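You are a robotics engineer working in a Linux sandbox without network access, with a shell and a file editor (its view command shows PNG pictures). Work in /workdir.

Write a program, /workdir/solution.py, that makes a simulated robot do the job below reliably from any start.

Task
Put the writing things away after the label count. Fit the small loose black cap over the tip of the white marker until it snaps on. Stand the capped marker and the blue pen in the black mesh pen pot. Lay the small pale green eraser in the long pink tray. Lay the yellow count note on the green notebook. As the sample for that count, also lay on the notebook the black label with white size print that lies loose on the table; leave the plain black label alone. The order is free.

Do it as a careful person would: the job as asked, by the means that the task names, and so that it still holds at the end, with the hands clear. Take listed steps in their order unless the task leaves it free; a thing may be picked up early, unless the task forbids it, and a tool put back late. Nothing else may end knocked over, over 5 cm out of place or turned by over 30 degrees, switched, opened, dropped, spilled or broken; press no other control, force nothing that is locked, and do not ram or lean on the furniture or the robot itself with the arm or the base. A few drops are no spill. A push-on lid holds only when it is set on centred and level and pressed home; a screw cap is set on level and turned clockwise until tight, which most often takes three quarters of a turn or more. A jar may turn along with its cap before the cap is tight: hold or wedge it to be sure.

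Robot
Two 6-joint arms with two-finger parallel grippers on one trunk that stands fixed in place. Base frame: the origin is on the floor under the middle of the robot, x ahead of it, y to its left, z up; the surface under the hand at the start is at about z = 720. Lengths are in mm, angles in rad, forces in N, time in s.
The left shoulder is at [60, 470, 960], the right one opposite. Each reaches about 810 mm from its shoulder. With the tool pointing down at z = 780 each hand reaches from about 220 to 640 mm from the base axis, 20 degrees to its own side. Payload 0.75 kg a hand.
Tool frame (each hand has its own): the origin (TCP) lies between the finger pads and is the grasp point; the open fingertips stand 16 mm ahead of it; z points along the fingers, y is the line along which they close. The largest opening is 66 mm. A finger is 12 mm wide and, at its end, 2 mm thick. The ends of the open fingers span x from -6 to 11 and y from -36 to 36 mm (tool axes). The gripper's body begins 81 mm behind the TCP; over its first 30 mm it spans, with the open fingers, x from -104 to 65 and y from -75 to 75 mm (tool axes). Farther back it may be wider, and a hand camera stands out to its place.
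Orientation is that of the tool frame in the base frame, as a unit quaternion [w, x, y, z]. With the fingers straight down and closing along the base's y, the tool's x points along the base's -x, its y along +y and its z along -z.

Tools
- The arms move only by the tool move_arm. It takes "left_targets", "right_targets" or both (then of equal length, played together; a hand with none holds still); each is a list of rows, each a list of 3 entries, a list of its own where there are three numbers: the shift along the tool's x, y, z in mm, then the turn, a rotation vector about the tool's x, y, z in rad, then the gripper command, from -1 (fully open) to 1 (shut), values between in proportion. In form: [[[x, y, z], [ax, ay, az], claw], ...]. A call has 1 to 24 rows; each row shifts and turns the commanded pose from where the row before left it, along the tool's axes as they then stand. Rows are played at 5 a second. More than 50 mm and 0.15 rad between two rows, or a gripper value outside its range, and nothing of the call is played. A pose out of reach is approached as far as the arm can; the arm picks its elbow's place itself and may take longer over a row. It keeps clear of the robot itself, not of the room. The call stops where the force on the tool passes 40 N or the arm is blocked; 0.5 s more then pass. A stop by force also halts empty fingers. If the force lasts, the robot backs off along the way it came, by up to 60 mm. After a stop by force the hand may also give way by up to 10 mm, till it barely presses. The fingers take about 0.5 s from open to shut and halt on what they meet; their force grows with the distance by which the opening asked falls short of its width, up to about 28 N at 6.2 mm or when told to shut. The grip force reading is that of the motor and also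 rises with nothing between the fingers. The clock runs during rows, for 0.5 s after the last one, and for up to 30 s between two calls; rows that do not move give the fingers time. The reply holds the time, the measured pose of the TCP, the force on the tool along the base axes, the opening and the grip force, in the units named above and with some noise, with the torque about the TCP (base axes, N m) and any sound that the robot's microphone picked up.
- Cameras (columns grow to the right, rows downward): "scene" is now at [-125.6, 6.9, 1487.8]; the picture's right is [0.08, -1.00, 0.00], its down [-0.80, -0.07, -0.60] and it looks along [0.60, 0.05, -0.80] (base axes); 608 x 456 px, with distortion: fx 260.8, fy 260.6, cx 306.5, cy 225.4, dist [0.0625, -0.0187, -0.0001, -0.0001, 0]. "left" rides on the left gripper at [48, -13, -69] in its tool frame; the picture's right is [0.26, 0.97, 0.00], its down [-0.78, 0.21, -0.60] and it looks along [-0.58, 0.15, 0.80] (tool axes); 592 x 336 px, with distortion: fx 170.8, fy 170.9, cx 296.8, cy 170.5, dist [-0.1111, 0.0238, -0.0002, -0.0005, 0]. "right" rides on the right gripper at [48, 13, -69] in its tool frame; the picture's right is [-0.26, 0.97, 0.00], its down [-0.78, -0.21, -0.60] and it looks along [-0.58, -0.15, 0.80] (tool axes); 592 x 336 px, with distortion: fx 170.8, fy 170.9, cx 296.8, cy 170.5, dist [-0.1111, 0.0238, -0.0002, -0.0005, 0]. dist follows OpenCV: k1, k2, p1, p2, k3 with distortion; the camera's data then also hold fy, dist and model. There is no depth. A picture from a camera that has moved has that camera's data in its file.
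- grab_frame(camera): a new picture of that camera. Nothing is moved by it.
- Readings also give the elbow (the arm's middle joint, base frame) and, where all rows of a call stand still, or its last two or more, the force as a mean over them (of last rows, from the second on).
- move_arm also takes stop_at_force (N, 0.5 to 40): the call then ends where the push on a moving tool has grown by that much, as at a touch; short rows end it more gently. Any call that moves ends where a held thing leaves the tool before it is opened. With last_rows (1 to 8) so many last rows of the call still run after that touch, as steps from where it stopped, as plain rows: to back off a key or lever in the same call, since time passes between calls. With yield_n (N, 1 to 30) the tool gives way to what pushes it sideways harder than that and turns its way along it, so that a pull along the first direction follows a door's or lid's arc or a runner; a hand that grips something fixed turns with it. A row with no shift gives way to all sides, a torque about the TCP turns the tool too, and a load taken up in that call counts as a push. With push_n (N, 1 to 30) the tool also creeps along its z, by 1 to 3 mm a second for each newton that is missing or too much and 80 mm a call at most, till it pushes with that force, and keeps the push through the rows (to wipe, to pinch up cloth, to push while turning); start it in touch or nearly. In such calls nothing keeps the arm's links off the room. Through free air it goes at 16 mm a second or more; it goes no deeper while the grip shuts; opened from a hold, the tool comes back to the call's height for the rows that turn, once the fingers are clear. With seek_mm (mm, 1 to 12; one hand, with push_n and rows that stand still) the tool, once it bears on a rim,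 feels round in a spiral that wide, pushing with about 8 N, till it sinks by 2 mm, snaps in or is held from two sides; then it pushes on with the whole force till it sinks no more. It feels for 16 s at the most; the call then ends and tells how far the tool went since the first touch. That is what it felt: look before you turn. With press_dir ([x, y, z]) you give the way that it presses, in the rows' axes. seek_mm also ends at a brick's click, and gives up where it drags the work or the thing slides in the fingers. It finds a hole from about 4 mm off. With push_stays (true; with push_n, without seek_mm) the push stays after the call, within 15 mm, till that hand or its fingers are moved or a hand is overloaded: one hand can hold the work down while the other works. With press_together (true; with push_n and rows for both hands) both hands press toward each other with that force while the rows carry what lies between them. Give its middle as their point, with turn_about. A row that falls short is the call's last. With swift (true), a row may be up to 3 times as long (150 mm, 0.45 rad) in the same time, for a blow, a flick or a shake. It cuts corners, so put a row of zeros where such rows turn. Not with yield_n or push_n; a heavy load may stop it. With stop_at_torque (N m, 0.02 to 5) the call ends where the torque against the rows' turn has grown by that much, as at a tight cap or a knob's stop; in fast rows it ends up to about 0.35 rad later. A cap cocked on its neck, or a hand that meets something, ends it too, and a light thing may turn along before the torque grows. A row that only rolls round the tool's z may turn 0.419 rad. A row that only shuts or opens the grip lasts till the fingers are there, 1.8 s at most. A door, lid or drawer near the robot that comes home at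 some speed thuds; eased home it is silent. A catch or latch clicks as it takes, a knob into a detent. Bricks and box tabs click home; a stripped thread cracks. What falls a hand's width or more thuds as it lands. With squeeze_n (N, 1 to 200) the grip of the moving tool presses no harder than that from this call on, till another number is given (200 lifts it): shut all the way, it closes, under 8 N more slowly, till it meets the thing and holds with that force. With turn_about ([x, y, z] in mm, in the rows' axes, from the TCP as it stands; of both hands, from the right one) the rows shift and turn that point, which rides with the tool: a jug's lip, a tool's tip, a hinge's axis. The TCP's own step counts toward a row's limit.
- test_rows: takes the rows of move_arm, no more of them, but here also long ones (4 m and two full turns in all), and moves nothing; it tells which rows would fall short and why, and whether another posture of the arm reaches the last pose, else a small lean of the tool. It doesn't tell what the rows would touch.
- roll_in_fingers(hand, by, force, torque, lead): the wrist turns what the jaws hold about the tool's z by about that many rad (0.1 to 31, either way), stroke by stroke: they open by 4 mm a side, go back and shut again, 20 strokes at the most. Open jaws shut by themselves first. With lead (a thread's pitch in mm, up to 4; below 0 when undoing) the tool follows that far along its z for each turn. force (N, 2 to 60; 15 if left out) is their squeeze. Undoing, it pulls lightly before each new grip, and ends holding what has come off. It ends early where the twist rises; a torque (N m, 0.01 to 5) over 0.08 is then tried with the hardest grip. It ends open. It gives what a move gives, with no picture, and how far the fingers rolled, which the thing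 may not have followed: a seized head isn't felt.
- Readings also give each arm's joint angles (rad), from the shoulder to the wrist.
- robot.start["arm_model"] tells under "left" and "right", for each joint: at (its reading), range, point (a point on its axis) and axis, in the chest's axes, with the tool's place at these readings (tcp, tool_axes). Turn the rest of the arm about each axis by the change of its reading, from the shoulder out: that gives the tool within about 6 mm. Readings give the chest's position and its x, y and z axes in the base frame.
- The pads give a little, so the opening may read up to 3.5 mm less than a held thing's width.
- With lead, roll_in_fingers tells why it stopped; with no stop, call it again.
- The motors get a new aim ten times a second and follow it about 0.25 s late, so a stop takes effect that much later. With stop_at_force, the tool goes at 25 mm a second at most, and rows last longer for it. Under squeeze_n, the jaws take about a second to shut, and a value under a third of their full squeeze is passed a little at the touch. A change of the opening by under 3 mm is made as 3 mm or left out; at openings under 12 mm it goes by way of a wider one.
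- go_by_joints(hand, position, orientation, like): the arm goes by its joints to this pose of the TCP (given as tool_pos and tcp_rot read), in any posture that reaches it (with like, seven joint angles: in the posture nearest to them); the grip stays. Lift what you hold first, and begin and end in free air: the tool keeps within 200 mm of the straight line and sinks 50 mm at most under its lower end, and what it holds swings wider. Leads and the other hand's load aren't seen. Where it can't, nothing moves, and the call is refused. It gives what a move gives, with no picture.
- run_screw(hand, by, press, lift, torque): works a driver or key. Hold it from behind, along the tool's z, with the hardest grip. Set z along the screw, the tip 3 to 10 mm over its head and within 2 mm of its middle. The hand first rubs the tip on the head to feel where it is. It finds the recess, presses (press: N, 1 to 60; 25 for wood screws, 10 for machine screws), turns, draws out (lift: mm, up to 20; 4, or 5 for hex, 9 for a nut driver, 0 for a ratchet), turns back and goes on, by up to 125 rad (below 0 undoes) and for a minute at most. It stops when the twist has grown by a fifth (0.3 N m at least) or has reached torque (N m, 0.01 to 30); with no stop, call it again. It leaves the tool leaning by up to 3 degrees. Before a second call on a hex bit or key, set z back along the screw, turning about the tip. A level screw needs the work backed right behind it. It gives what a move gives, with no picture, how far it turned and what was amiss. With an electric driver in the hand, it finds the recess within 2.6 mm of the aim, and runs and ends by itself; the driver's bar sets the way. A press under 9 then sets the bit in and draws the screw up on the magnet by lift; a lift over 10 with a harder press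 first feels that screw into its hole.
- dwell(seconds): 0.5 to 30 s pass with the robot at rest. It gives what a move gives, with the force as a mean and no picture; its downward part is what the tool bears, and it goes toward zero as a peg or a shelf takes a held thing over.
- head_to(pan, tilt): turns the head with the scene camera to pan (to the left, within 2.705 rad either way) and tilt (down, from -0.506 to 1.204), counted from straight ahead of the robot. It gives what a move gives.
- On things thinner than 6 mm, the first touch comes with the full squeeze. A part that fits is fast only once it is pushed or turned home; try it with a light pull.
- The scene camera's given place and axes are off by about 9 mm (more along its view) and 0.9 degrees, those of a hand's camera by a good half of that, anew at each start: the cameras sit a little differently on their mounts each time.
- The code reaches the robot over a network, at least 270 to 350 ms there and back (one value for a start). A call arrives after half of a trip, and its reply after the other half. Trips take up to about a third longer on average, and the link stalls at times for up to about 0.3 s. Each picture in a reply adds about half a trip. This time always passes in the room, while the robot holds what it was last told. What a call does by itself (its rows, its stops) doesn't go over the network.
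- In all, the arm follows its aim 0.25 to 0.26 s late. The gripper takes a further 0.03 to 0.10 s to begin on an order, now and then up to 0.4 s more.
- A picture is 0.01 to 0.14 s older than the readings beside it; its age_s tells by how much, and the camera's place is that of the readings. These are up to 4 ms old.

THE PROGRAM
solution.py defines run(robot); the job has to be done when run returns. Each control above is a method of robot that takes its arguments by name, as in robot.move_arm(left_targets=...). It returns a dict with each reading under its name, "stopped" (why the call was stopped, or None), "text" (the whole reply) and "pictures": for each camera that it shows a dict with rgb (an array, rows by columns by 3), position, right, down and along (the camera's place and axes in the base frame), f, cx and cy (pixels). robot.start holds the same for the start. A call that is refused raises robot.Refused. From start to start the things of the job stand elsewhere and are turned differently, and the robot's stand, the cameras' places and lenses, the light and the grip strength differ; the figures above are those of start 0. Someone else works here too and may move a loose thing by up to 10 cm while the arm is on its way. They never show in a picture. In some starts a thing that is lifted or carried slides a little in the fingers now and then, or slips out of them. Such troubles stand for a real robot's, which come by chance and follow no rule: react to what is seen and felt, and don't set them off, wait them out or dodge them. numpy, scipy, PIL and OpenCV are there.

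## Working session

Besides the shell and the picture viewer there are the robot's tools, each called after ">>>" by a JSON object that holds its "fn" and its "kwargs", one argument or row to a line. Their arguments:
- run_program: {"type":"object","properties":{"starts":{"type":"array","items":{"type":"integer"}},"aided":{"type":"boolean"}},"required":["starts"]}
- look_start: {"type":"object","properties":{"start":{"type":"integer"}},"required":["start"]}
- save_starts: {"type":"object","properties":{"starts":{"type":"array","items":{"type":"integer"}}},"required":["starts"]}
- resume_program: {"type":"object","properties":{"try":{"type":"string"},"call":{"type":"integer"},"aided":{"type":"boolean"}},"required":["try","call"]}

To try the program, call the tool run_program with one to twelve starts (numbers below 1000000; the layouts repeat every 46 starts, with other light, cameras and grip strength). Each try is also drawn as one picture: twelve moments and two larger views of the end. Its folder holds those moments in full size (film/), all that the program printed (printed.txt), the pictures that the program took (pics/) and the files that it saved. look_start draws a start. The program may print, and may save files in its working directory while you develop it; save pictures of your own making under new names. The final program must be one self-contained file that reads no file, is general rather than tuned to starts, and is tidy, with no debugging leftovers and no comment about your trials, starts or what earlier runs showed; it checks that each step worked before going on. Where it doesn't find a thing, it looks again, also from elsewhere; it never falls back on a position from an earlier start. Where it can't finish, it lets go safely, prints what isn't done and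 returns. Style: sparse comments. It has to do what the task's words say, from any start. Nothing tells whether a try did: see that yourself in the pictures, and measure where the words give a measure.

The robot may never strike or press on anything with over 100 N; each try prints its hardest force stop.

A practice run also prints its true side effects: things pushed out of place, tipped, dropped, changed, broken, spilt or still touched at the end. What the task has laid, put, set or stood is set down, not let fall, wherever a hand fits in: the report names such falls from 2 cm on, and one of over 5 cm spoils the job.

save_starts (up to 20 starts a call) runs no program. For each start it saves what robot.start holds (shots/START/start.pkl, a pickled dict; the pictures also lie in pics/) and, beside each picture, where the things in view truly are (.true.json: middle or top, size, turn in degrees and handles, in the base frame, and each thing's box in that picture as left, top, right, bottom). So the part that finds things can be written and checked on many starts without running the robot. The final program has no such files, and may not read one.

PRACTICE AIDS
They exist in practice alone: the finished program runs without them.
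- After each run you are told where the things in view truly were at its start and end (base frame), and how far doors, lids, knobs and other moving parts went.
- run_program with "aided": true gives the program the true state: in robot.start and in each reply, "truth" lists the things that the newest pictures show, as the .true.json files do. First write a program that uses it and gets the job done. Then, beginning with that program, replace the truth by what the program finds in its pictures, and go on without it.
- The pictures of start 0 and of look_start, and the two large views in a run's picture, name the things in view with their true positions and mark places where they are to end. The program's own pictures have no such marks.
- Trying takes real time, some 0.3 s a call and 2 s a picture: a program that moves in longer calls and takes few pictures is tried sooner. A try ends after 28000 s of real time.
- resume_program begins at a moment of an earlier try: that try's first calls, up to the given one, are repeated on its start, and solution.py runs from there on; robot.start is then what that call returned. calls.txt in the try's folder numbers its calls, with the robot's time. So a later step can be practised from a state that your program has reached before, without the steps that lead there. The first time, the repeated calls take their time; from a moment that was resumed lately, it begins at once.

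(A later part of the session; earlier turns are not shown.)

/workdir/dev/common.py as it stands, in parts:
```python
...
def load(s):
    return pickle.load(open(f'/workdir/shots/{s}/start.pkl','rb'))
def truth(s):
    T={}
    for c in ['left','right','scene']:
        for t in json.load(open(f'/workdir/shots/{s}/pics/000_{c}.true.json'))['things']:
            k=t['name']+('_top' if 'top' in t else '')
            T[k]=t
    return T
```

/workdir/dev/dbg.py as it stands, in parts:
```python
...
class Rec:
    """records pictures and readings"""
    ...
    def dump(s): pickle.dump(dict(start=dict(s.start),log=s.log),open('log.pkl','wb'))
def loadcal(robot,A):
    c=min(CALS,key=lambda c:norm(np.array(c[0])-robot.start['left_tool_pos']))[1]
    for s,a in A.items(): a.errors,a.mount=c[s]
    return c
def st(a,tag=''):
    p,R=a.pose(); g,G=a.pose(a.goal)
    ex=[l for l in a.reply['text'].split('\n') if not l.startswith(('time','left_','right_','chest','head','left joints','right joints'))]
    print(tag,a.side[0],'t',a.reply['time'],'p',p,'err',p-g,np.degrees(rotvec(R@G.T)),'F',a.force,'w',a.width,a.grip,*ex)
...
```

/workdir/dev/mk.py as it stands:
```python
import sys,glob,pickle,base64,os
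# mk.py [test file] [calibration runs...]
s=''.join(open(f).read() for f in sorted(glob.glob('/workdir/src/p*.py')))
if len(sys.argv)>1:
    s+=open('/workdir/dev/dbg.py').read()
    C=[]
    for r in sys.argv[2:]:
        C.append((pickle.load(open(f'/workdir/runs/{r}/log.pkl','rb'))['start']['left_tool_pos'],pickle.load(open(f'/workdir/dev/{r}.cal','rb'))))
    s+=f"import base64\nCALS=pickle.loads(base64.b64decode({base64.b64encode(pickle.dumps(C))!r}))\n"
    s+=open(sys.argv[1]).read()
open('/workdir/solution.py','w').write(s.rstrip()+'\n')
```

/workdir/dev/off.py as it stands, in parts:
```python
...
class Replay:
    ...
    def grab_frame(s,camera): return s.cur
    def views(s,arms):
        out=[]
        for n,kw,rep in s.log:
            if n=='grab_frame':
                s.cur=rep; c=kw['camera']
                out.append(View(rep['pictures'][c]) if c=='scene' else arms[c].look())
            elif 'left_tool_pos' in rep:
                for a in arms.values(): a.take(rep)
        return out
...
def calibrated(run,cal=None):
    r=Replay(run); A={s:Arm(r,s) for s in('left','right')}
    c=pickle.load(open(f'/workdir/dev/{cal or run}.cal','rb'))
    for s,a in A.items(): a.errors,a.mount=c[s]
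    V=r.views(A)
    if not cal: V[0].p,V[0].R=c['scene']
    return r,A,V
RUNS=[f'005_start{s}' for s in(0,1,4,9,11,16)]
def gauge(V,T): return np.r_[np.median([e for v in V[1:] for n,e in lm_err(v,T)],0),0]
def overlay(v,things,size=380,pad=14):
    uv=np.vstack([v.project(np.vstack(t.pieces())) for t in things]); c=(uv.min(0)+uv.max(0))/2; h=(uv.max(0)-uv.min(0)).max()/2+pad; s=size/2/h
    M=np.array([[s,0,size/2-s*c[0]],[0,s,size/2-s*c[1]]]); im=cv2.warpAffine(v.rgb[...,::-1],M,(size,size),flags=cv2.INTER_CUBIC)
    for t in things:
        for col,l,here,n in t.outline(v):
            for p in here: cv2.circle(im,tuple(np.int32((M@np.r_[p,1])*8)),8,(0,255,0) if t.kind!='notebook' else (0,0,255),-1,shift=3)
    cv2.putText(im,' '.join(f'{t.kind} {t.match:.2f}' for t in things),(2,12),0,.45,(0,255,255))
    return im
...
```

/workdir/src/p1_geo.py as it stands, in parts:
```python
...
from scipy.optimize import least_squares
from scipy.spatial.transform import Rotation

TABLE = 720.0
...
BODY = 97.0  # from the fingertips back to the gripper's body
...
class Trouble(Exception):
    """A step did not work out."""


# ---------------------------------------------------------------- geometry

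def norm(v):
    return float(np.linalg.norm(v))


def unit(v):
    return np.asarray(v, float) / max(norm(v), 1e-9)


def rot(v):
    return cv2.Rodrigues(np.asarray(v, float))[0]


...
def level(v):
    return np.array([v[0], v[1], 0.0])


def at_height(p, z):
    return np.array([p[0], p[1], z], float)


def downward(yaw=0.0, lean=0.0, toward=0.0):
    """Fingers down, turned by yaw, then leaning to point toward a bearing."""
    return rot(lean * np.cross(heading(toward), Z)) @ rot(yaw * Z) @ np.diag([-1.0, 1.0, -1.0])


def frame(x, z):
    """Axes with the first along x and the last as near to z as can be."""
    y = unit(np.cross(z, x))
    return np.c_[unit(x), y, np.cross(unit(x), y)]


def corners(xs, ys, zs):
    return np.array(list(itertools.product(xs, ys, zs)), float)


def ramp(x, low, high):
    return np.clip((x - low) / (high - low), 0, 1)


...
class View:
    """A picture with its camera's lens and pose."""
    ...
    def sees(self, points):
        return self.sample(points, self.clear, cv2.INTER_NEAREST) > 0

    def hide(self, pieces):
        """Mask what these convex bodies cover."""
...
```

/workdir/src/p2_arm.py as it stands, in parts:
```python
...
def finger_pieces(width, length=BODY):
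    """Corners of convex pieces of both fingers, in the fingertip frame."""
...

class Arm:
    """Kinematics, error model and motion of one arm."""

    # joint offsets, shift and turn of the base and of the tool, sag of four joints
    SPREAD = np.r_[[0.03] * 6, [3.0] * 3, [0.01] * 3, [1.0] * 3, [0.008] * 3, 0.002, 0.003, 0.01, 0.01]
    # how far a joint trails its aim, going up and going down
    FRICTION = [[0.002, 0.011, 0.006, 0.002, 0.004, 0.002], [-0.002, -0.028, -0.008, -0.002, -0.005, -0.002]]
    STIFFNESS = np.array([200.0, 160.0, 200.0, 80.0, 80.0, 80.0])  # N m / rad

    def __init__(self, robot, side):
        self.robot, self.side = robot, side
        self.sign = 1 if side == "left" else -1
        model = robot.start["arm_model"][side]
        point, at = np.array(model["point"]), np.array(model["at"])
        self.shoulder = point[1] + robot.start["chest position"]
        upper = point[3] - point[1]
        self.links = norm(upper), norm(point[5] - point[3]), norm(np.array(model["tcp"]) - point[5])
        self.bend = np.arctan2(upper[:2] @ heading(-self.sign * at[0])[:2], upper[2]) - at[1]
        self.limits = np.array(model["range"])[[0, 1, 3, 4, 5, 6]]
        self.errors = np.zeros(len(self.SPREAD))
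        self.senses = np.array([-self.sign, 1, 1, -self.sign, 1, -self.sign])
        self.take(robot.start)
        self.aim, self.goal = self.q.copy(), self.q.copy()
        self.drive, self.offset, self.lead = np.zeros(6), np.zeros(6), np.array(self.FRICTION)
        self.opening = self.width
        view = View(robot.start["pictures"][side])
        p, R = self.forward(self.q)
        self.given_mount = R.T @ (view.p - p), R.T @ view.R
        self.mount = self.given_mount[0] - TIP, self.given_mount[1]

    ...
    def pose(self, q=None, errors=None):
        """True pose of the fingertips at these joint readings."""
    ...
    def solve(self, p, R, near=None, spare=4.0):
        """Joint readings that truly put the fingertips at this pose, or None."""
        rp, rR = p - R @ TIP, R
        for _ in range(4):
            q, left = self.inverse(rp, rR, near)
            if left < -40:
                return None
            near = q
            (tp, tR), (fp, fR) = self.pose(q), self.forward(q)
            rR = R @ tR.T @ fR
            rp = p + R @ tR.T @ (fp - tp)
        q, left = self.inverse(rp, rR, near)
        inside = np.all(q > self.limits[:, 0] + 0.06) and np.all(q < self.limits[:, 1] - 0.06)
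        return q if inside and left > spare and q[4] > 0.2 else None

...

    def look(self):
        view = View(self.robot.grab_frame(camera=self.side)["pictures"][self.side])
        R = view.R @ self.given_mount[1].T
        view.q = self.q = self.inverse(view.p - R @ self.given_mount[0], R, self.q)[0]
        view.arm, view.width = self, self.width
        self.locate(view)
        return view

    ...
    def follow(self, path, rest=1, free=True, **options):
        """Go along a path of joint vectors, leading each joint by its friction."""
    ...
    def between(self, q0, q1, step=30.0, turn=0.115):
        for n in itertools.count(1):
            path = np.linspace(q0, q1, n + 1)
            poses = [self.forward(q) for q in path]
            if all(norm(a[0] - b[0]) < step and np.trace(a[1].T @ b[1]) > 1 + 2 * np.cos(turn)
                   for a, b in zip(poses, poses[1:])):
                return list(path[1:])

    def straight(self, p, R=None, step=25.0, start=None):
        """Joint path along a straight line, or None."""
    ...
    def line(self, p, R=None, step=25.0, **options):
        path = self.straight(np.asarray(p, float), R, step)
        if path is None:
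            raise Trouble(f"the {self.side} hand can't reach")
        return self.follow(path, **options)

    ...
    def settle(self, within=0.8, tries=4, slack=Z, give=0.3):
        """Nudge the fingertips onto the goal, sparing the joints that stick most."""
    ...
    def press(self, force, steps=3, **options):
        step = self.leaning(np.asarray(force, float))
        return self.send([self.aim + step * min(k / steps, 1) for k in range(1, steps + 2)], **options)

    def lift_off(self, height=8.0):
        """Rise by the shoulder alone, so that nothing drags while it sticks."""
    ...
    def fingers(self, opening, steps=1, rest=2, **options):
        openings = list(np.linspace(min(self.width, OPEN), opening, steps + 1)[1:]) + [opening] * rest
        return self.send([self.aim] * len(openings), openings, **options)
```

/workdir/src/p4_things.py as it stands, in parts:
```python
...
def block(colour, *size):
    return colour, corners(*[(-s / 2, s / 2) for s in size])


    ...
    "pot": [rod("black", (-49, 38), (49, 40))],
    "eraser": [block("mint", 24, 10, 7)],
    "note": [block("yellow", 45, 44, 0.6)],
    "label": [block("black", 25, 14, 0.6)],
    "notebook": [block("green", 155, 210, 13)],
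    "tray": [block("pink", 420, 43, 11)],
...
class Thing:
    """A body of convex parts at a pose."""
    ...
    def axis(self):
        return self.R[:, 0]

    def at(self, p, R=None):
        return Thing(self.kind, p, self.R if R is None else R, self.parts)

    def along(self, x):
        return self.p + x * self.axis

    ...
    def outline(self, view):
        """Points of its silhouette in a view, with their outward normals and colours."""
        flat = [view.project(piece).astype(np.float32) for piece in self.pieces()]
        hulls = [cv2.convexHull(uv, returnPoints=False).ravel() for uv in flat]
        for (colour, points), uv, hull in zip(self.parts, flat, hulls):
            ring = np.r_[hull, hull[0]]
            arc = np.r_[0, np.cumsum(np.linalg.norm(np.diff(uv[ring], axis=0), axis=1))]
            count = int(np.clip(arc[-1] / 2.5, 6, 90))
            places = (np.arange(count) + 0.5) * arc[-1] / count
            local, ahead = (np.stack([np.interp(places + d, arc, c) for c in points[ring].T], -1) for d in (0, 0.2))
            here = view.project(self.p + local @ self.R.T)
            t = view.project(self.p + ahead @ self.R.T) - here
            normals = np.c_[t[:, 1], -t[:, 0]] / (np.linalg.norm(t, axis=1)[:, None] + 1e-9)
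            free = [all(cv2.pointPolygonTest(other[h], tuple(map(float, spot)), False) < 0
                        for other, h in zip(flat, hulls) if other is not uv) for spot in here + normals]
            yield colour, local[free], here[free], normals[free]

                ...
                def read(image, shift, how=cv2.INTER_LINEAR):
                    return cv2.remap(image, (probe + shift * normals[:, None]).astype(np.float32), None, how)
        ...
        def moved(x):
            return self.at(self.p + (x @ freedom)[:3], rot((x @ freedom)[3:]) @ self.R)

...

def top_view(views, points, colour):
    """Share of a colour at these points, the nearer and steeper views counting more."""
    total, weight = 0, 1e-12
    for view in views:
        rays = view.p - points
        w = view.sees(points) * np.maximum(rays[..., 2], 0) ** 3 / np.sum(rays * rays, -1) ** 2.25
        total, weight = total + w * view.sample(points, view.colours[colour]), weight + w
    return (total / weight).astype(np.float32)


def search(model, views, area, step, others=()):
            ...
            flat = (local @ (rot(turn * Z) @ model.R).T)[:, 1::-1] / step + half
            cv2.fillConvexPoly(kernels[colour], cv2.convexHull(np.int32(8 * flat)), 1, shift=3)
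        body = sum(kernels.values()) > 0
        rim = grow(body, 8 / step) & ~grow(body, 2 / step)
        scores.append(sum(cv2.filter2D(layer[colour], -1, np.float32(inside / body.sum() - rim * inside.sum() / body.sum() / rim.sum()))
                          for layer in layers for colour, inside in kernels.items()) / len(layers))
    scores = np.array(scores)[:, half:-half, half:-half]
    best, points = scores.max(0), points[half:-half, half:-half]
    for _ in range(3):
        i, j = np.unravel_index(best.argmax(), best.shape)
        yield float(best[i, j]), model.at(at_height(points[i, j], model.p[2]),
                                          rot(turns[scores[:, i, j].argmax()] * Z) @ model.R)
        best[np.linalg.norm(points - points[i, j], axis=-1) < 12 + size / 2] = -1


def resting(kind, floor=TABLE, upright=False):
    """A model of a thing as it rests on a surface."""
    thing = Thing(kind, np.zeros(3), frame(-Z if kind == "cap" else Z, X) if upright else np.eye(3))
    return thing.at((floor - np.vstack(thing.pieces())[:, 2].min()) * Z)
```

View /workdir/dev/v/a.png

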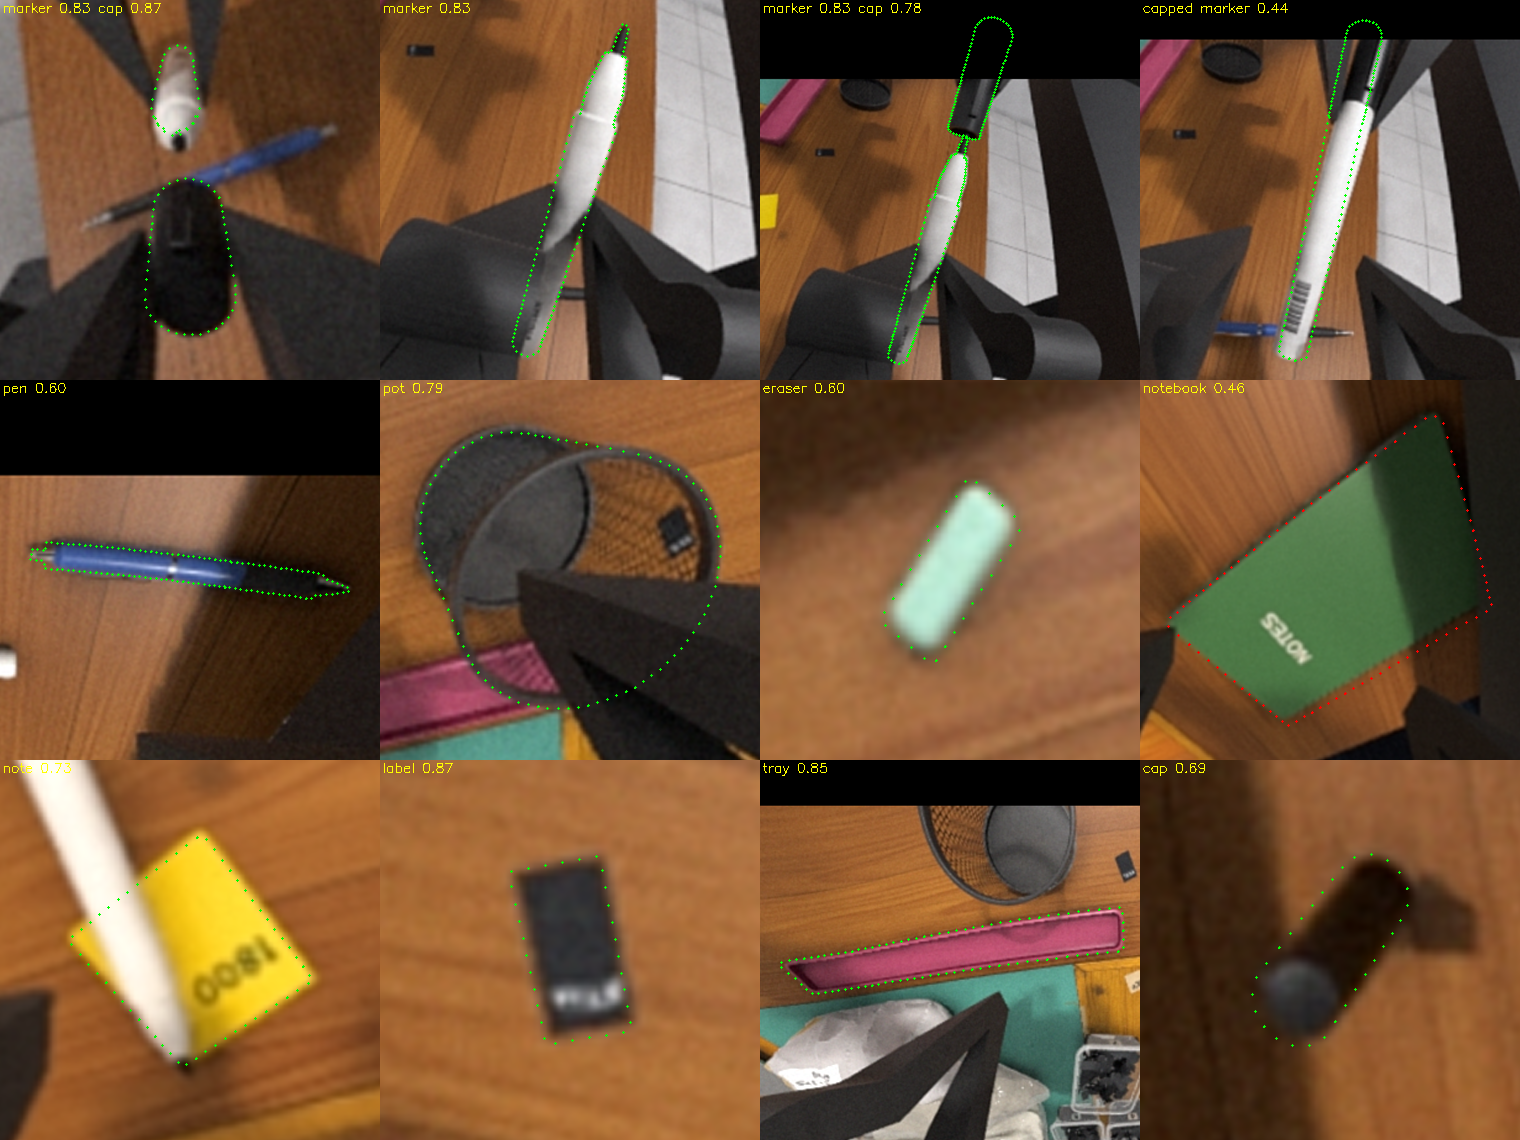

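```bash
cd /workdir && python3 - <<'E'
s=open('src/p4_things.py').read()
old=s[s.index("            free = [all("):s.index("            yield colour, local[free]")]
new='''            covering = [other[h] for other, h, (paint, _), far in zip(flat, hulls, self.parts, ranges)
                        if other is not uv and (paint == colour or far < distance)]
            free = [all(cv2.pointPolygonTest(other, tuple(map(float, spot)), False) < 0 for other in covering)
                    for spot in here + normals]
'''
s=s.replace(old,new)
s=s.replace('''        for (colour, points), uv, hull in zip(self.parts, flat, hulls):
''','''        ranges = [norm(piece.mean(0) - view.p) for piece in self.pieces()]
        for (colour, points), uv, hull, distance in zip(self.parts, flat, hulls, ranges):
''')
s=s.replace('block("green", 155, 210, 13)','block("green", 150, 208, 13)').replace('block("mint", 24, 10, 7)','block("mint", 23.5, 9.5, 7)')
s=s.replace("    for _ in range(3):\n        i, j = np.unravel","    for _ in range(4):\n        i, j = np.unravel")
s=s.replace('''def top_view(''','''def box(xs, ys, zs):
    low, high = np.array([xs, ys, zs], float).T
    return Thing("box", (low + high) / 2, parts=[block("black", *(high - low))])


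def top_view(''')
open('src/p4_things.py','w').write(s)

s=open('src/p2_arm.py').read()
s=s.replace('''class Arm:
''','''def hand_pieces(width):
    return finger_pieces(width) + [corners((25, 62), (-34, 34), (-72, -BODY)),
                                   corners((-107, 62), (-75, 75), (-BODY, -135)),
                                   corners((-70, 70), (-50, 50), (-135, -240))]


@functools.lru_cache(None)
def hand_points(width):
    """Points spread through the hand, in the fingertip frame."""
    cloud = []
    for piece in hand_pieces(width):
        t = np.linspace(0, 1, 3 if np.ptp(piece, axis=0).max() < 100 else 7)
        mix = np.c_[1 - t, t]
        cloud.append(np.einsum("ai,bj,ck,ijkd->abcd", mix, mix, mix, piece.reshape(2, 2, 2, 3)).reshape(-1, 3))
    return np.vstack(cloud)


class Arm:
''')
s=s.replace('''        self.opening = self.width
''','''        self.opening, self.load = self.width, None
''')
s=s.replace('''    def look(self):
''','''    def hold(self, thing):
        """Take this to be where the held thing is now."""
        p, R = self.pose()
        self.load = thing.at(R.T @ (thing.p - p), R.T @ thing.R)

    def held(self, q=None):
        p, R = self.pose(q)
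        return self.load.at(p + R @ self.load.p, R @ self.load.R)

    def pose_for(self, thing):
        """Pose of the hand that puts its load there."""
        R = thing.R @ self.load.R.T
        return thing.p - R @ self.load.p, R

    def pieces(self):
        p, R = self.pose()
        return [p + piece @ R.T for piece in hand_pieces(self.width)]

    def look(self):
''')
open('src/p2_arm.py','w').write(s)
s=open('src/p1_geo.py').read()
s=s.replace("from scipy.spatial.transform","from scipy.spatial import cKDTree\nfrom scipy.spatial.transform")
s=s.replace('''    """A step did not work out."""
''','''    """A step did not work out."""


class Blocked(Trouble):
    """A step is out of reach, or there is no room for it yet."""
''')
open('src/p1_geo.py','w').write(s)
E
cat > src/p5_desk.py <<'E'
# ---------------------------------------------------------------- the desk

DECK = box((-200, 160), (-600, 600), (600, 833))
# fingertip position, then yaw, lean and its bearing in degrees, for the left hand; the right one mirrors it
SURVEY = [(300, 250, 870, 0, 0, 0), (380, 100, 870, -50, 10, -50), (300, 40, 860, -110, 25, -80),
          (330, 0, 870, 60, 10, -70), (380, 60, 860, 100, 35, -60), (290, 160, 900, 50, 15, 100),
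          (400, 150, 870, -10, 0, 0)]
SWEEP = [(330, 300, 900, 0, 10, 0), (340, 90, 900, -20, 10, 0)]
PARK = (240, 470, 960, 0, 0, 0)


class Desk:
    """What lies where, and how the hands get about."""

    def __init__(self, robot):
        self.robot = robot
        self.arms = self.left, self.right = Arm(robot, "left"), Arm(robot, "right")
        self.things, self.fixed = {}, [DECK]
        self.near, self.back = 130.0, 560.0

    def other(self, arm):
        return self.right if arm is self.left else self.left

    def look(self, arm=None):
        view = arm.look() if arm else View(self.robot.grab_frame(camera="scene")["pictures"]["scene"])
        if not arm and hasattr(self, "head"):
            view.p, view.R = self.head
        self.mask(view, arm)
        return view

    def mask(self, view, arm):
        view.hide([corners((x, x + 60), (y, y + 60), (833,)) for x in (-20, 40, 100) for y in range(-600, 600, 60)])
        view.hide([piece for other in self.arms if other is not arm for piece in other.pieces()])

    def obstacles(self, ignore=()):
        return self.fixed + [thing for name, thing in self.things.items() if name not in ignore]

    def clearance(self, arm, width, ignore=()):
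        """A function that tells the room around the hand and its load at a pose."""
        obstacles, other = self.obstacles(ignore), self.other(arm)
        p, R = other.pose()
        partner = cKDTree(p + hand_points(round(other.width)) @ R.T)
        hand = hand_points(round(width))
        upper = np.flatnonzero(hand[:, 2] < -25)
        if arm.load:
            ends = np.vstack(arm.load.pieces())
            hand = np.vstack([hand, ends[::3], np.linspace(arm.load.along(arm.load.low[0]),
                                                           arm.load.along(arm.load.high[0]), 12)])

        def room(p, R):
            points = p + hand @ R.T
            return min(points[upper, 2].min() - TABLE, partner.query(points, distance_upper_bound=60)[0].min() - 8,
                       *(thing.distance(points).min() for thing in obstacles))
        return room

    def choose(self, arm, options, width, ignore=(), rise=45.0):
        """Of (cost, position, orientation) the cheapest that is in reach and has room, also from above."""
        room, best = self.clearance(arm, width, ignore), (np.inf, None)
        for cost, p, R in sorted(options, key=lambda option: option[0]):
            if cost > best[0]:
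                break
            if norm(level(p - 216 * R[:, 2] - arm.shoulder)) > 600:
                continue
            q = arm.solve(p, R)
            if q is None or arm.solve(p + rise * Z, R, q) is None:
                continue
            gap = min(room(p + up * Z, R) for up in (0, rise / 3, rise))
            cost += 12 * ramp(gap, 18, 3) ** 2 + 4 * ramp(q[1], 1.06, 1.16) + 3 * ramp(q[4], 0.5, 0.2)
            cost += 4 * ramp(abs(q[5]), 2.6, 3.0)
            if gap > 3 and cost < best[0]:
                best = cost, (p, R)
        if best[1] is None:
            raise Blocked(f"no room or reach for the {arm.side} hand")
        return best[1]

    def travel(self, arm, p, R, ignore=(), **options):
        """Go to a pose by the lowest way that has room."""
        goal = arm.solve(np.asarray(p, float), R)
        if goal is None:
            raise Blocked(f"the {arm.side} hand can't reach")
        room = self.clearance(arm, max(arm.opening, arm.width), ignore)

        def raised(q, z):
            p, R = arm.pose(q)
            inward = unit(level(arm.shoulder - p))
            paths = (arm.straight(at_height(p + pull * inward, max(z, p[2])), R, 30, q) for pull in (0, 30, 70, 120))
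            return next(filter(None, paths), [q])

        def margin(path):
            poses = [arm.pose(q) for q in path]
            return min(min(room(p, R), arm.held(q).pieces()[0][:, 2].min() - TABLE + 10 if arm.load else 99)
                       for (p, R), q in zip(poses, path))

        ways = []
        for z in TABLE + np.array([40, 70, 110, 150, 190, 240]):
            up, down = raised(arm.goal, z), raised(goal, z)[::-1]
            across = arm.between(up[-1], down[0])
            ways.append((margin(across), len(ways), up + across[:1] * 0 + up[-1:] + across + down + [goal]))
            if ways[-1][0] > 22:
                break
        gap, _, path = max(ways)
        if gap < 3:
            raise Blocked(f"no free way for the {arm.side} hand")
        self.check(arm, arm.follow(path, **options))

    def check(self, arm, why=None):
        if why:
            raise Trouble(f"the {arm.side} arm stopped: {why}")

    def visit(self, arm, place):
        x, y, z, *angles = place
        self.travel(arm, (x, arm.sign * y, z), downward(*np.radians(angles) * [arm.sign, 1, arm.sign]))

    def park(self, arm):
        if norm(arm.pose()[0] - (PARK[0], arm.sign * PARK[1], PARK[2])) > 30:
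            self.visit(arm, PARK)

    def find(self, kind, views, area=None, floor=TABLE, upright=False, ignore=(), least=0.5):
        """The best fit of a thing in an area of the bare table or another floor, or None."""
        model = resting(kind, floor, upright)
        zone = np.array([self.near + 12, self.back - 5, -620, 460])
        if area is not None:
            zone = np.c_[np.maximum(zone[::2], area[::2]), np.minimum(zone[1::2], area[1::2])].ravel()
        others = [thing for name, thing in self.things.items() if name != kind and name not in ignore]
        fits = []
        for score, guess in search(model, views, zone, 4 if kind in ("pot", "tray", "notebook") else 2, others):
            def sight(view):
                seen = view.sees(np.vstack(guess.pieces())[None]).mean()
                return (0.1 + seen) * (view.p[2] - TABLE) / norm(view.p - guess.p) ** 2
            if score > 0.1:
                nearest = sorted(views, key=sight)[-4:]
                turns = (0, np.pi) if len(model.parts) > 1 else (0,)
                fit = max((guess.at(guess.p, rot(turn * Z) @ guess.R).fit(nearest) for turn in turns),
                          key=lambda thing: thing.match)
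                fits.append((fit.match + 0.5 * score, len(fits), fit))
        return max(fits)[2] if fits and max(fits)[0] > least + 0.15 else None

    def refind(self, kind, views, within=125):
        """Look for a thing around where it was. Tells how far it has moved."""
        old = self.things[kind]
        new = old.fit(views)
        if new.match < 0.6:
            floor = np.vstack(old.pieces())[:, 2].min()
            area = np.repeat(old.p[:2], 2) + within * np.array([-1, 1, -1, 1])
            new = self.find(kind, views, area, floor, abs(old.axis[2]) > 0.9)
            if new is None:
                raise Trouble(f"the {kind} isn't where it was")
        self.things[kind] = new
        return norm(new.p - old.p) + 0.5 * new.high[0] * norm(new.axis - old.axis)

    def approach(self, arm, kind, grips, width, rise=42.0):
        """Bring the open fingers over a thing, and return the pose for the grip."""
        for _ in range(4):
            old = self.things[kind]
            p, R = self.choose(arm, grips(old), width, [kind], rise)
            arm.opening = width
            self.travel(arm, p + rise * Z, R)
            if self.refind(kind, [self.look(arm)]) < 7:
                new = self.things[kind]
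                turn = new.R @ old.R.T
                return new.p + turn @ (p - old.p), turn @ R
        raise Trouble(f"the {kind} keeps moving")

    def lower(self, arm, p, R, last=9.0):
        self.check(arm, arm.line(p + last * Z, R, step=12))
        arm.settle(1.0)
        self.check(arm, arm.line(p, R, step=4))
        arm.settle(1.0, tries=2)


def leaning_grips(p, closing, pitches, rolls=(0,), width=0.0, both_ways=True):
    """Options for fingertips just over p that close along a level direction."""
    for flip, pitch, roll in itertools.product((1, -1) if both_ways else (1,), np.radians(pitches), np.radians(rolls)):
        R = frame(flip * np.cross(closing, -Z), -Z) @ rot(roll * X) @ rot(pitch * Y)
        yield 6 * abs(pitch) + 25 * abs(roll), p + (5 * abs(np.sin(pitch)) + width / 2 * abs(np.sin(roll))) * Z, R


E
cat >> dev/dbg.py <<'E'
NAMES={'marker':'marker pen','pen':'pen','cap':'marker cap','pot':'pen pot','eraser':'eraser','note':'count note','label':'lone size label','notebook':'notebook','tray':'long pink tray'}
def quick(robot,cls,only=None):
    """desk with stored calibration and true places"""
    d=cls(robot); c=loadcal(robot,{'left':d.left,'right':d.right}); T=robot.truth; d.G=c['gauge']
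    for k,n in NAMES.items():
        t=c['truth'][n]; m=resting(k,upright=k in('cap','pot'))
        d.things[k]=m.at(at_height(t['centre']+d.G,m.p[2]),rot(np.radians(t.get('yaw',20)+{'marker':90,'pen':180}.get(k,0))*Z)@m.R)
    d.near=d.things['note'].p[0]-270; d.back=d.near+325
    d.fixed+=[box((d.back+12,1000),(-800,300),(720,822)),box((d.back+110,1000),(-800,-100),(720,980))]
    return d
def snum(robot): 
    import os; return int(os.getcwd().split('start')[-1].split('_')[0])
E
cat > dev/x.py <<'E'
from off import *
for run in RUNS:
    r,A,V=calibrated(run); c=pickle.load(open(f'/workdir/dev/{run}.cal','rb')); c['gauge']=gauge(V,r.truth); c['truth']={k:{a:b for a,b in v.items() if a in('centre','yaw')} for k,v in r.truth.items() if 'centre' in v and 'size label' not in k or 'lone' in k}
    pickle.dump(c,open(f'/workdir/dev/{run}.cal','wb')); print(run,{k:v['centre'][:2] for k,v in c['truth'].items() if k in('pen','lone size label','count note','pen pot')})
E
python3 dev/x.py
cat > dev/t.py <<'E'
def run(robot):
    robot=Rec(robot); d=quick(robot,Desk)
    try: body(robot,d,snum(robot))
    finally: robot.dump()
def state(robot,d,a,k,tag):
    v=d.look(a); t=robot.truth[NAMES[k]]; c=np.array(t['own_corners']); e=[norm(c[i]-c[i-1]) for i in range(4)]
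    print('   ',k,tag,t['centre'],'edges',np.array(e),'open',t['lies_open'],'top',t['top_z'],'up',round(unit(np.cross(c[2]-c[0],c[3]-c[1]))[2],1),'w',a.width,a.grip); return v
def trial(robot,d,a,k,ax,off,w,F,close):
    print('TRIAL',k,ax,off,w,F,close)
    def grips(t):
        c={'long':t.R[:,0],'short':t.R[:,1],'diag':unit(t.R[:,0]+t.R[:,1])}[ax]
        return leaning_grips(at_height(t.p,TABLE+2.5)+off*c,c,(0,-8,8,15,-15,22,-22))
    p,R=d.approach(a,k,grips,w); d.lower(a,p,R); st(a); a.press(-F*Z); st(a)
    a.fingers(close,rest=0); state(robot,d,a,k,'shut'); a.lift_off(); why=a.line(p+30*Z,R,step=7); state(robot,d,a,k,'lifted '+str(why))
    a.line(p+4*Z,R,step=6); a.fingers(30); a.lift_off(); a.line(p+40*Z,R); state(robot,d,a,k,'free')
    t=robot.truth[NAMES[k]]; c=at_height(np.mean(t['own_corners'],0)+d.G,TABLE+3); a.opening=0
    a.line(c+20*Z,R); d.lower(a,c,R); a.press(-10*Z); a.lift_off(); a.opening=40; a.line(c+40*Z,R); state(robot,d,a,k,'pressed')
def body(robot,d,s):
    L,R=d.arms; d.park(L)
    P={0:(('long',0,19,10,0),None),1:(('long',8,16,10,0),('long',0,24,10,0)),4:(('short',4,12,10,0),('long',17,20,10,0)),9:(('long',0,30,6,12),('long',0,52,6,30)),
       11:(('long',0,12,10,0),('diag',23,24,10,0)),16:(('short',0,19,6,3),('long',0,14,10,0))}[s]
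    del d.things['pen'],d.things['cap']
    trial(robot,d,R,'label',*P[0])
    if P[1] is None: return
    a=R if d.things['note'].p[1]<-10 else L
    if a is L: d.park(R)
    note=d.things.pop('note')
    p,Rr=d.approach(a,'marker',lambda t:leaning_grips(at_height(t.along(-10),TABLE+2),t.R[:,1],(0,10,-10,20,-20)),34); d.lower(a,p,Rr); a.fingers(0); a.lift_off(); a.line(p+25*Z)
    a.line(p+[-85,0,25]); a.line(p+[-85,0,1],step=6); a.fingers(34); a.lift_off(); a.line(p+[-85,0,50]); del d.things['marker']; d.things['note']=note
    trial(robot,d,a,'note',*P[1])
E
python3 dev/mk.py dev/t.py 005_start{0,1,4,9,11,16}
```

```text
005_start0 {'pen': [323.0, 41.0], 'count note': [500.0, -40.0], 'lone size label': [460.0, -150.0], 'pen pot': [447.0, -298.0]}
005_start1 {'pen': [254.0, -47.0], 'count note': [450.0, 10.0], 'lone size label': [410.0, -100.0], 'pen pot': [291.0, -198.0]}
005_start4 {'pen': [225.0, -52.0], 'count note': [400.0, 10.0], 'lone size label': [360.0, -100.0], 'pen pot': [331.0, -185.0]}
005_start9 {'pen': [371.0, 0.0], 'count note': [450.0, 60.0], 'lone size label': [410.0, -50.0], 'pen pot': [340.0, -219.0]}
005_start11 {'pen': [368.0, -130.0], 'count note': [500.0, -40.0], 'lone size label': [460.0, -150.0], 'pen pot': [289.0, -277.0]}
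005_start16 {'pen': [247.0, -59.0], 'count note': [450.0, -40.0], 'lone size label': [410.0, -150.0], 'pen pot': [382.0, -324.0]}
```

>>> {"fn": "run_program", "kwargs": {
  "starts": [1],
  "aided": true
}}

```text
start 1: the program crashed; ended at 88 s after 48 calls; force stops 0; side effects: none; picture: runs/012_start1/film.png
truly, at the start (base frame, mm): marker pen middle [414.0, -1.0, 727.0], turned -90.0 degrees; pen middle [254.0, -47.0, 725.0], turned -36.0 degrees; eraser middle [288.0, -375.0, 723.0], turned -33.0 degrees; pen tray top [470.0, -281.0, 724.0], turned 84.0 degrees; count note middle [450.0, 10.0, 720.0], its own corners [[421.0, 23.0, 721.0], [436.0, -18.0, 720.0], [479.0, -3.0, 721.0], [465.0, 38.0, 721.0]], 100% lying open; notebook middle [293.0, 278.0, 726.0], turned -131.0 degrees; lone size label middle [410.0, -100.0, 721.0], its own corners [[396.0, -98.0, 721.0], [401.0, -111.0, 721.0], [424.0, -102.0, 721.0], [419.0, -89.0, 721.0]], 100% lying open; long pink tray middle [470.0, -281.0, 725.0], turned 84.0 degrees; xxxl size label middle [542.0, 132.0, 728.0], its own corners [[548.0, 144.0, 730.0], [536.0, 144.0, 725.0], [535.0, 120.0, 726.0], [548.0, 120.0, 733.0]], 100% lying open; xxxl size label middle [548.0, 124.0, 729.0], its own corners [[544.0, 137.0, 727.0], [557.0, 135.0, 731.0], [553.0, 111.0, 731.0], [540.0, 113.0, 728.0]], 100% lying open; xxxl size label middle [556.0, 115.0, 727.0], its own corners [[565.0, 126.0, 728.0], [552.0, 128.0, 726.0], [547.0, 105.0, 726.0], [560.0, 102.0, 727.0]], 100% lying open; xxxl size label middle [550.0, 164.0, 729.0], its own corners [[559.0, 174.0, 730.0], [545.0, 177.0, 729.0], [541.0, 153.0, 728.0], [554.0, 151.0, 730.0]], 100% lying open; xxxl size label middle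 [569.0, 107.0, 730.0], its own corners [[580.0, 117.0, 730.0], [582.0, 103.0, 730.0], [559.0, 98.0, 729.0], [556.0, 112.0, 731.0]], 100% lying open; xxxl size label middle [561.0, 157.0, 732.0], its own corners [[548.0, 155.0, 733.0], [557.0, 144.0, 734.0], [575.0, 160.0, 730.0], [565.0, 171.0, 731.0]], 100% lying open; xxxl size label middle [571.0, 125.0, 730.0], its own corners [[580.0, 136.0, 729.0], [585.0, 123.0, 729.0], [563.0, 115.0, 732.0], [558.0, 128.0, 731.0]], 100% lying open; filled mailing bag middle [570.0, -463.0, 765.0]
truly, at the end (base frame, mm): marker pen middle [327.0, 0.0, 727.0], turned -90.0 degrees; pen pot top [291.0, -198.0, 724.0], turned 174.0 degrees; pen middle [254.0, -47.0, 725.0], turned -36.0 degrees; eraser middle [288.0, -375.0, 723.0], turned -33.0 degrees; pen tray top [470.0, -281.0, 724.0], turned 84.0 degrees; count note middle [450.0, 10.0, 721.0], its own corners [[421.0, 23.0, 722.0], [436.0, -18.0, 722.0], [479.0, -3.0, 720.0], [465.0, 38.0, 720.0]], 100% lying open; notebook middle [293.0, 278.0, 726.0], turned -131.0 degrees; lone size label middle [408.0, -106.0, 721.0], its own corners [[396.0, -101.0, 721.0], [399.0, -115.0, 721.0], [419.0, -112.0, 721.0], [417.0, -100.0, 722.0]], 100% lying open; marker cap middle [289.0, -130.0, 736.0], turned -90.0 degrees; pen pot middle [291.0, -198.0, 769.0], turned 174.0 degrees; tape tag middle [533.0, -90.0, 721.0], turned -72.0 degrees; xxxl size label middle [542.0, 132.0, 728.0], its own corners [[548.0, 144.0, 730.0], [536.0, 144.0, 725.0], [535.0, 120.0, 726.0], [548.0, 120.0, 733.0]], 100% lying open; xxxl size label middle [569.0, 107.0, 730.0], its own corners [[580.0, 117.0, 730.0], [582.0, 103.0, 730.0], [559.0, 98.0, 729.0], [556.0, 112.0, 731.0]], 100% lying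 open; xxxl size label middle [566.0, 144.0, 729.0], its own corners [[574.0, 133.0, 728.0], [580.0, 145.0, 728.0], [559.0, 156.0, 730.0], [553.0, 143.0, 731.0]], 100% lying open; xxxl size label middle [591.0, 106.0, 730.0], its own corners [[596.0, 119.0, 732.0], [604.0, 108.0, 731.0], [585.0, 94.0, 727.0], [577.0, 105.0, 729.0]], 100% lying open; xxxl size label middle [555.0, 186.0, 730.0], its own corners [[559.0, 172.0, 731.0], [568.0, 182.0, 733.0], [552.0, 199.0, 728.0], [542.0, 189.0, 728.0]], 100% lying open
TRIAL label long 8 16 10 0
 r t 14.3 p [ 422.1 -100.3  726.6] err [0.  0.2 2.8] [ 0.1  0.1 -0.1] F [-6.2 -8.2  5.8] w 15.5 0.0
 r t 16.0 p [ 421.7 -100.6  722.2] err [-0.4 -0.1 -1.6] [ 0.1 -0.1 -0. ] F [ 6.9  9.4 16.2] w 15.1 0.0
    label shut [412.0, -100.0, 722.0] edges [18.  13.6 17.7 11.4] open 0.92 top 726.0 up 0.9 w 0.0 21.0
    label lifted None [411.0, -102.0, 721.0] edges [21.1 13.3 20.2 12.2] open 1.0 top 722.0 up 1.0 w 0.0 21.1
    label free [411.0, -102.0, 721.0] edges [21.1 13.3 20.2 12.2] open 1.0 top 722.0 up 1.0 w 29.9 0.1
    label pressed [408.0, -106.0, 721.0] edges [21.  14.3 20.2 12.2] open 1.0 top 722.0 up 1.0 w 40.0 0.1
TRIAL note long 0 24 10 0
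Traceback (most recent call last):
  File "solution.py", line 1034, in run
    try: body(robot,d,snum(robot))
         ~~~~^^^^^^^^^^^^^^^^^^^^^
  File "solution.py", line 1061, in body
    trial(robot,d,a,'note',*P[1])
    ~~~~~^^^^^^^^^^^^^^^^^^^^^^^^
  File "solution.py", line 1044, in trial
    p,R=d.approach(a,k,grips,w); d.lower(a,p,R); st(a); a.press(-F*Z); st(a)
        ~~~~~~~~~~^^^^^^^^^^^^^
  File "solution.py", line 967, in approach
    p, R = self.choose(arm, grips(old), width, [kind], rise)
           ~~~~~~~~~~~^^^^^^^^^^^^^^^^^^^^^^^^^^^^^^^^^^^^^^
  File "solution.py", line 885, in choose
    raise Blocked(f"no room or reach for the {arm.side} hand")
<run_path>.Blocked: no room or reach for the left hand
```

```bash
cd /workdir && python3 - <<'E'
s=open('dev/dbg.py').read()
s=s.replace("d.fixed+=[box((d.back+12,1000),(-800,300),(720,822)),box((d.back+110,1000),(-800,-100),(720,980))]","e=d.things['note'].p[1]-190; d.fixed+=[box((d.back+10,1000),(-800,400),(720,794)),box((d.back+35,1000),(-800,e),(720,825)),box((d.back+110,1000),(-800,e),(720,1000))]")
open('dev/dbg.py','w').write(s)
s=open('dev/t.py').read()
s=s.replace("    finally: robot.dump()","""    except Trouble as e: print('TROUBLE',e)
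    finally:
        robot.dump()
        for a in d.arms: d.visit(a,(330,420,900,0,20,120))""")
open('dev/t.py','w').write(s)
E
python3 dev/mk.py dev/t.py 005_start{0,1,4,9,11,16}
```

```text
(no output)
```

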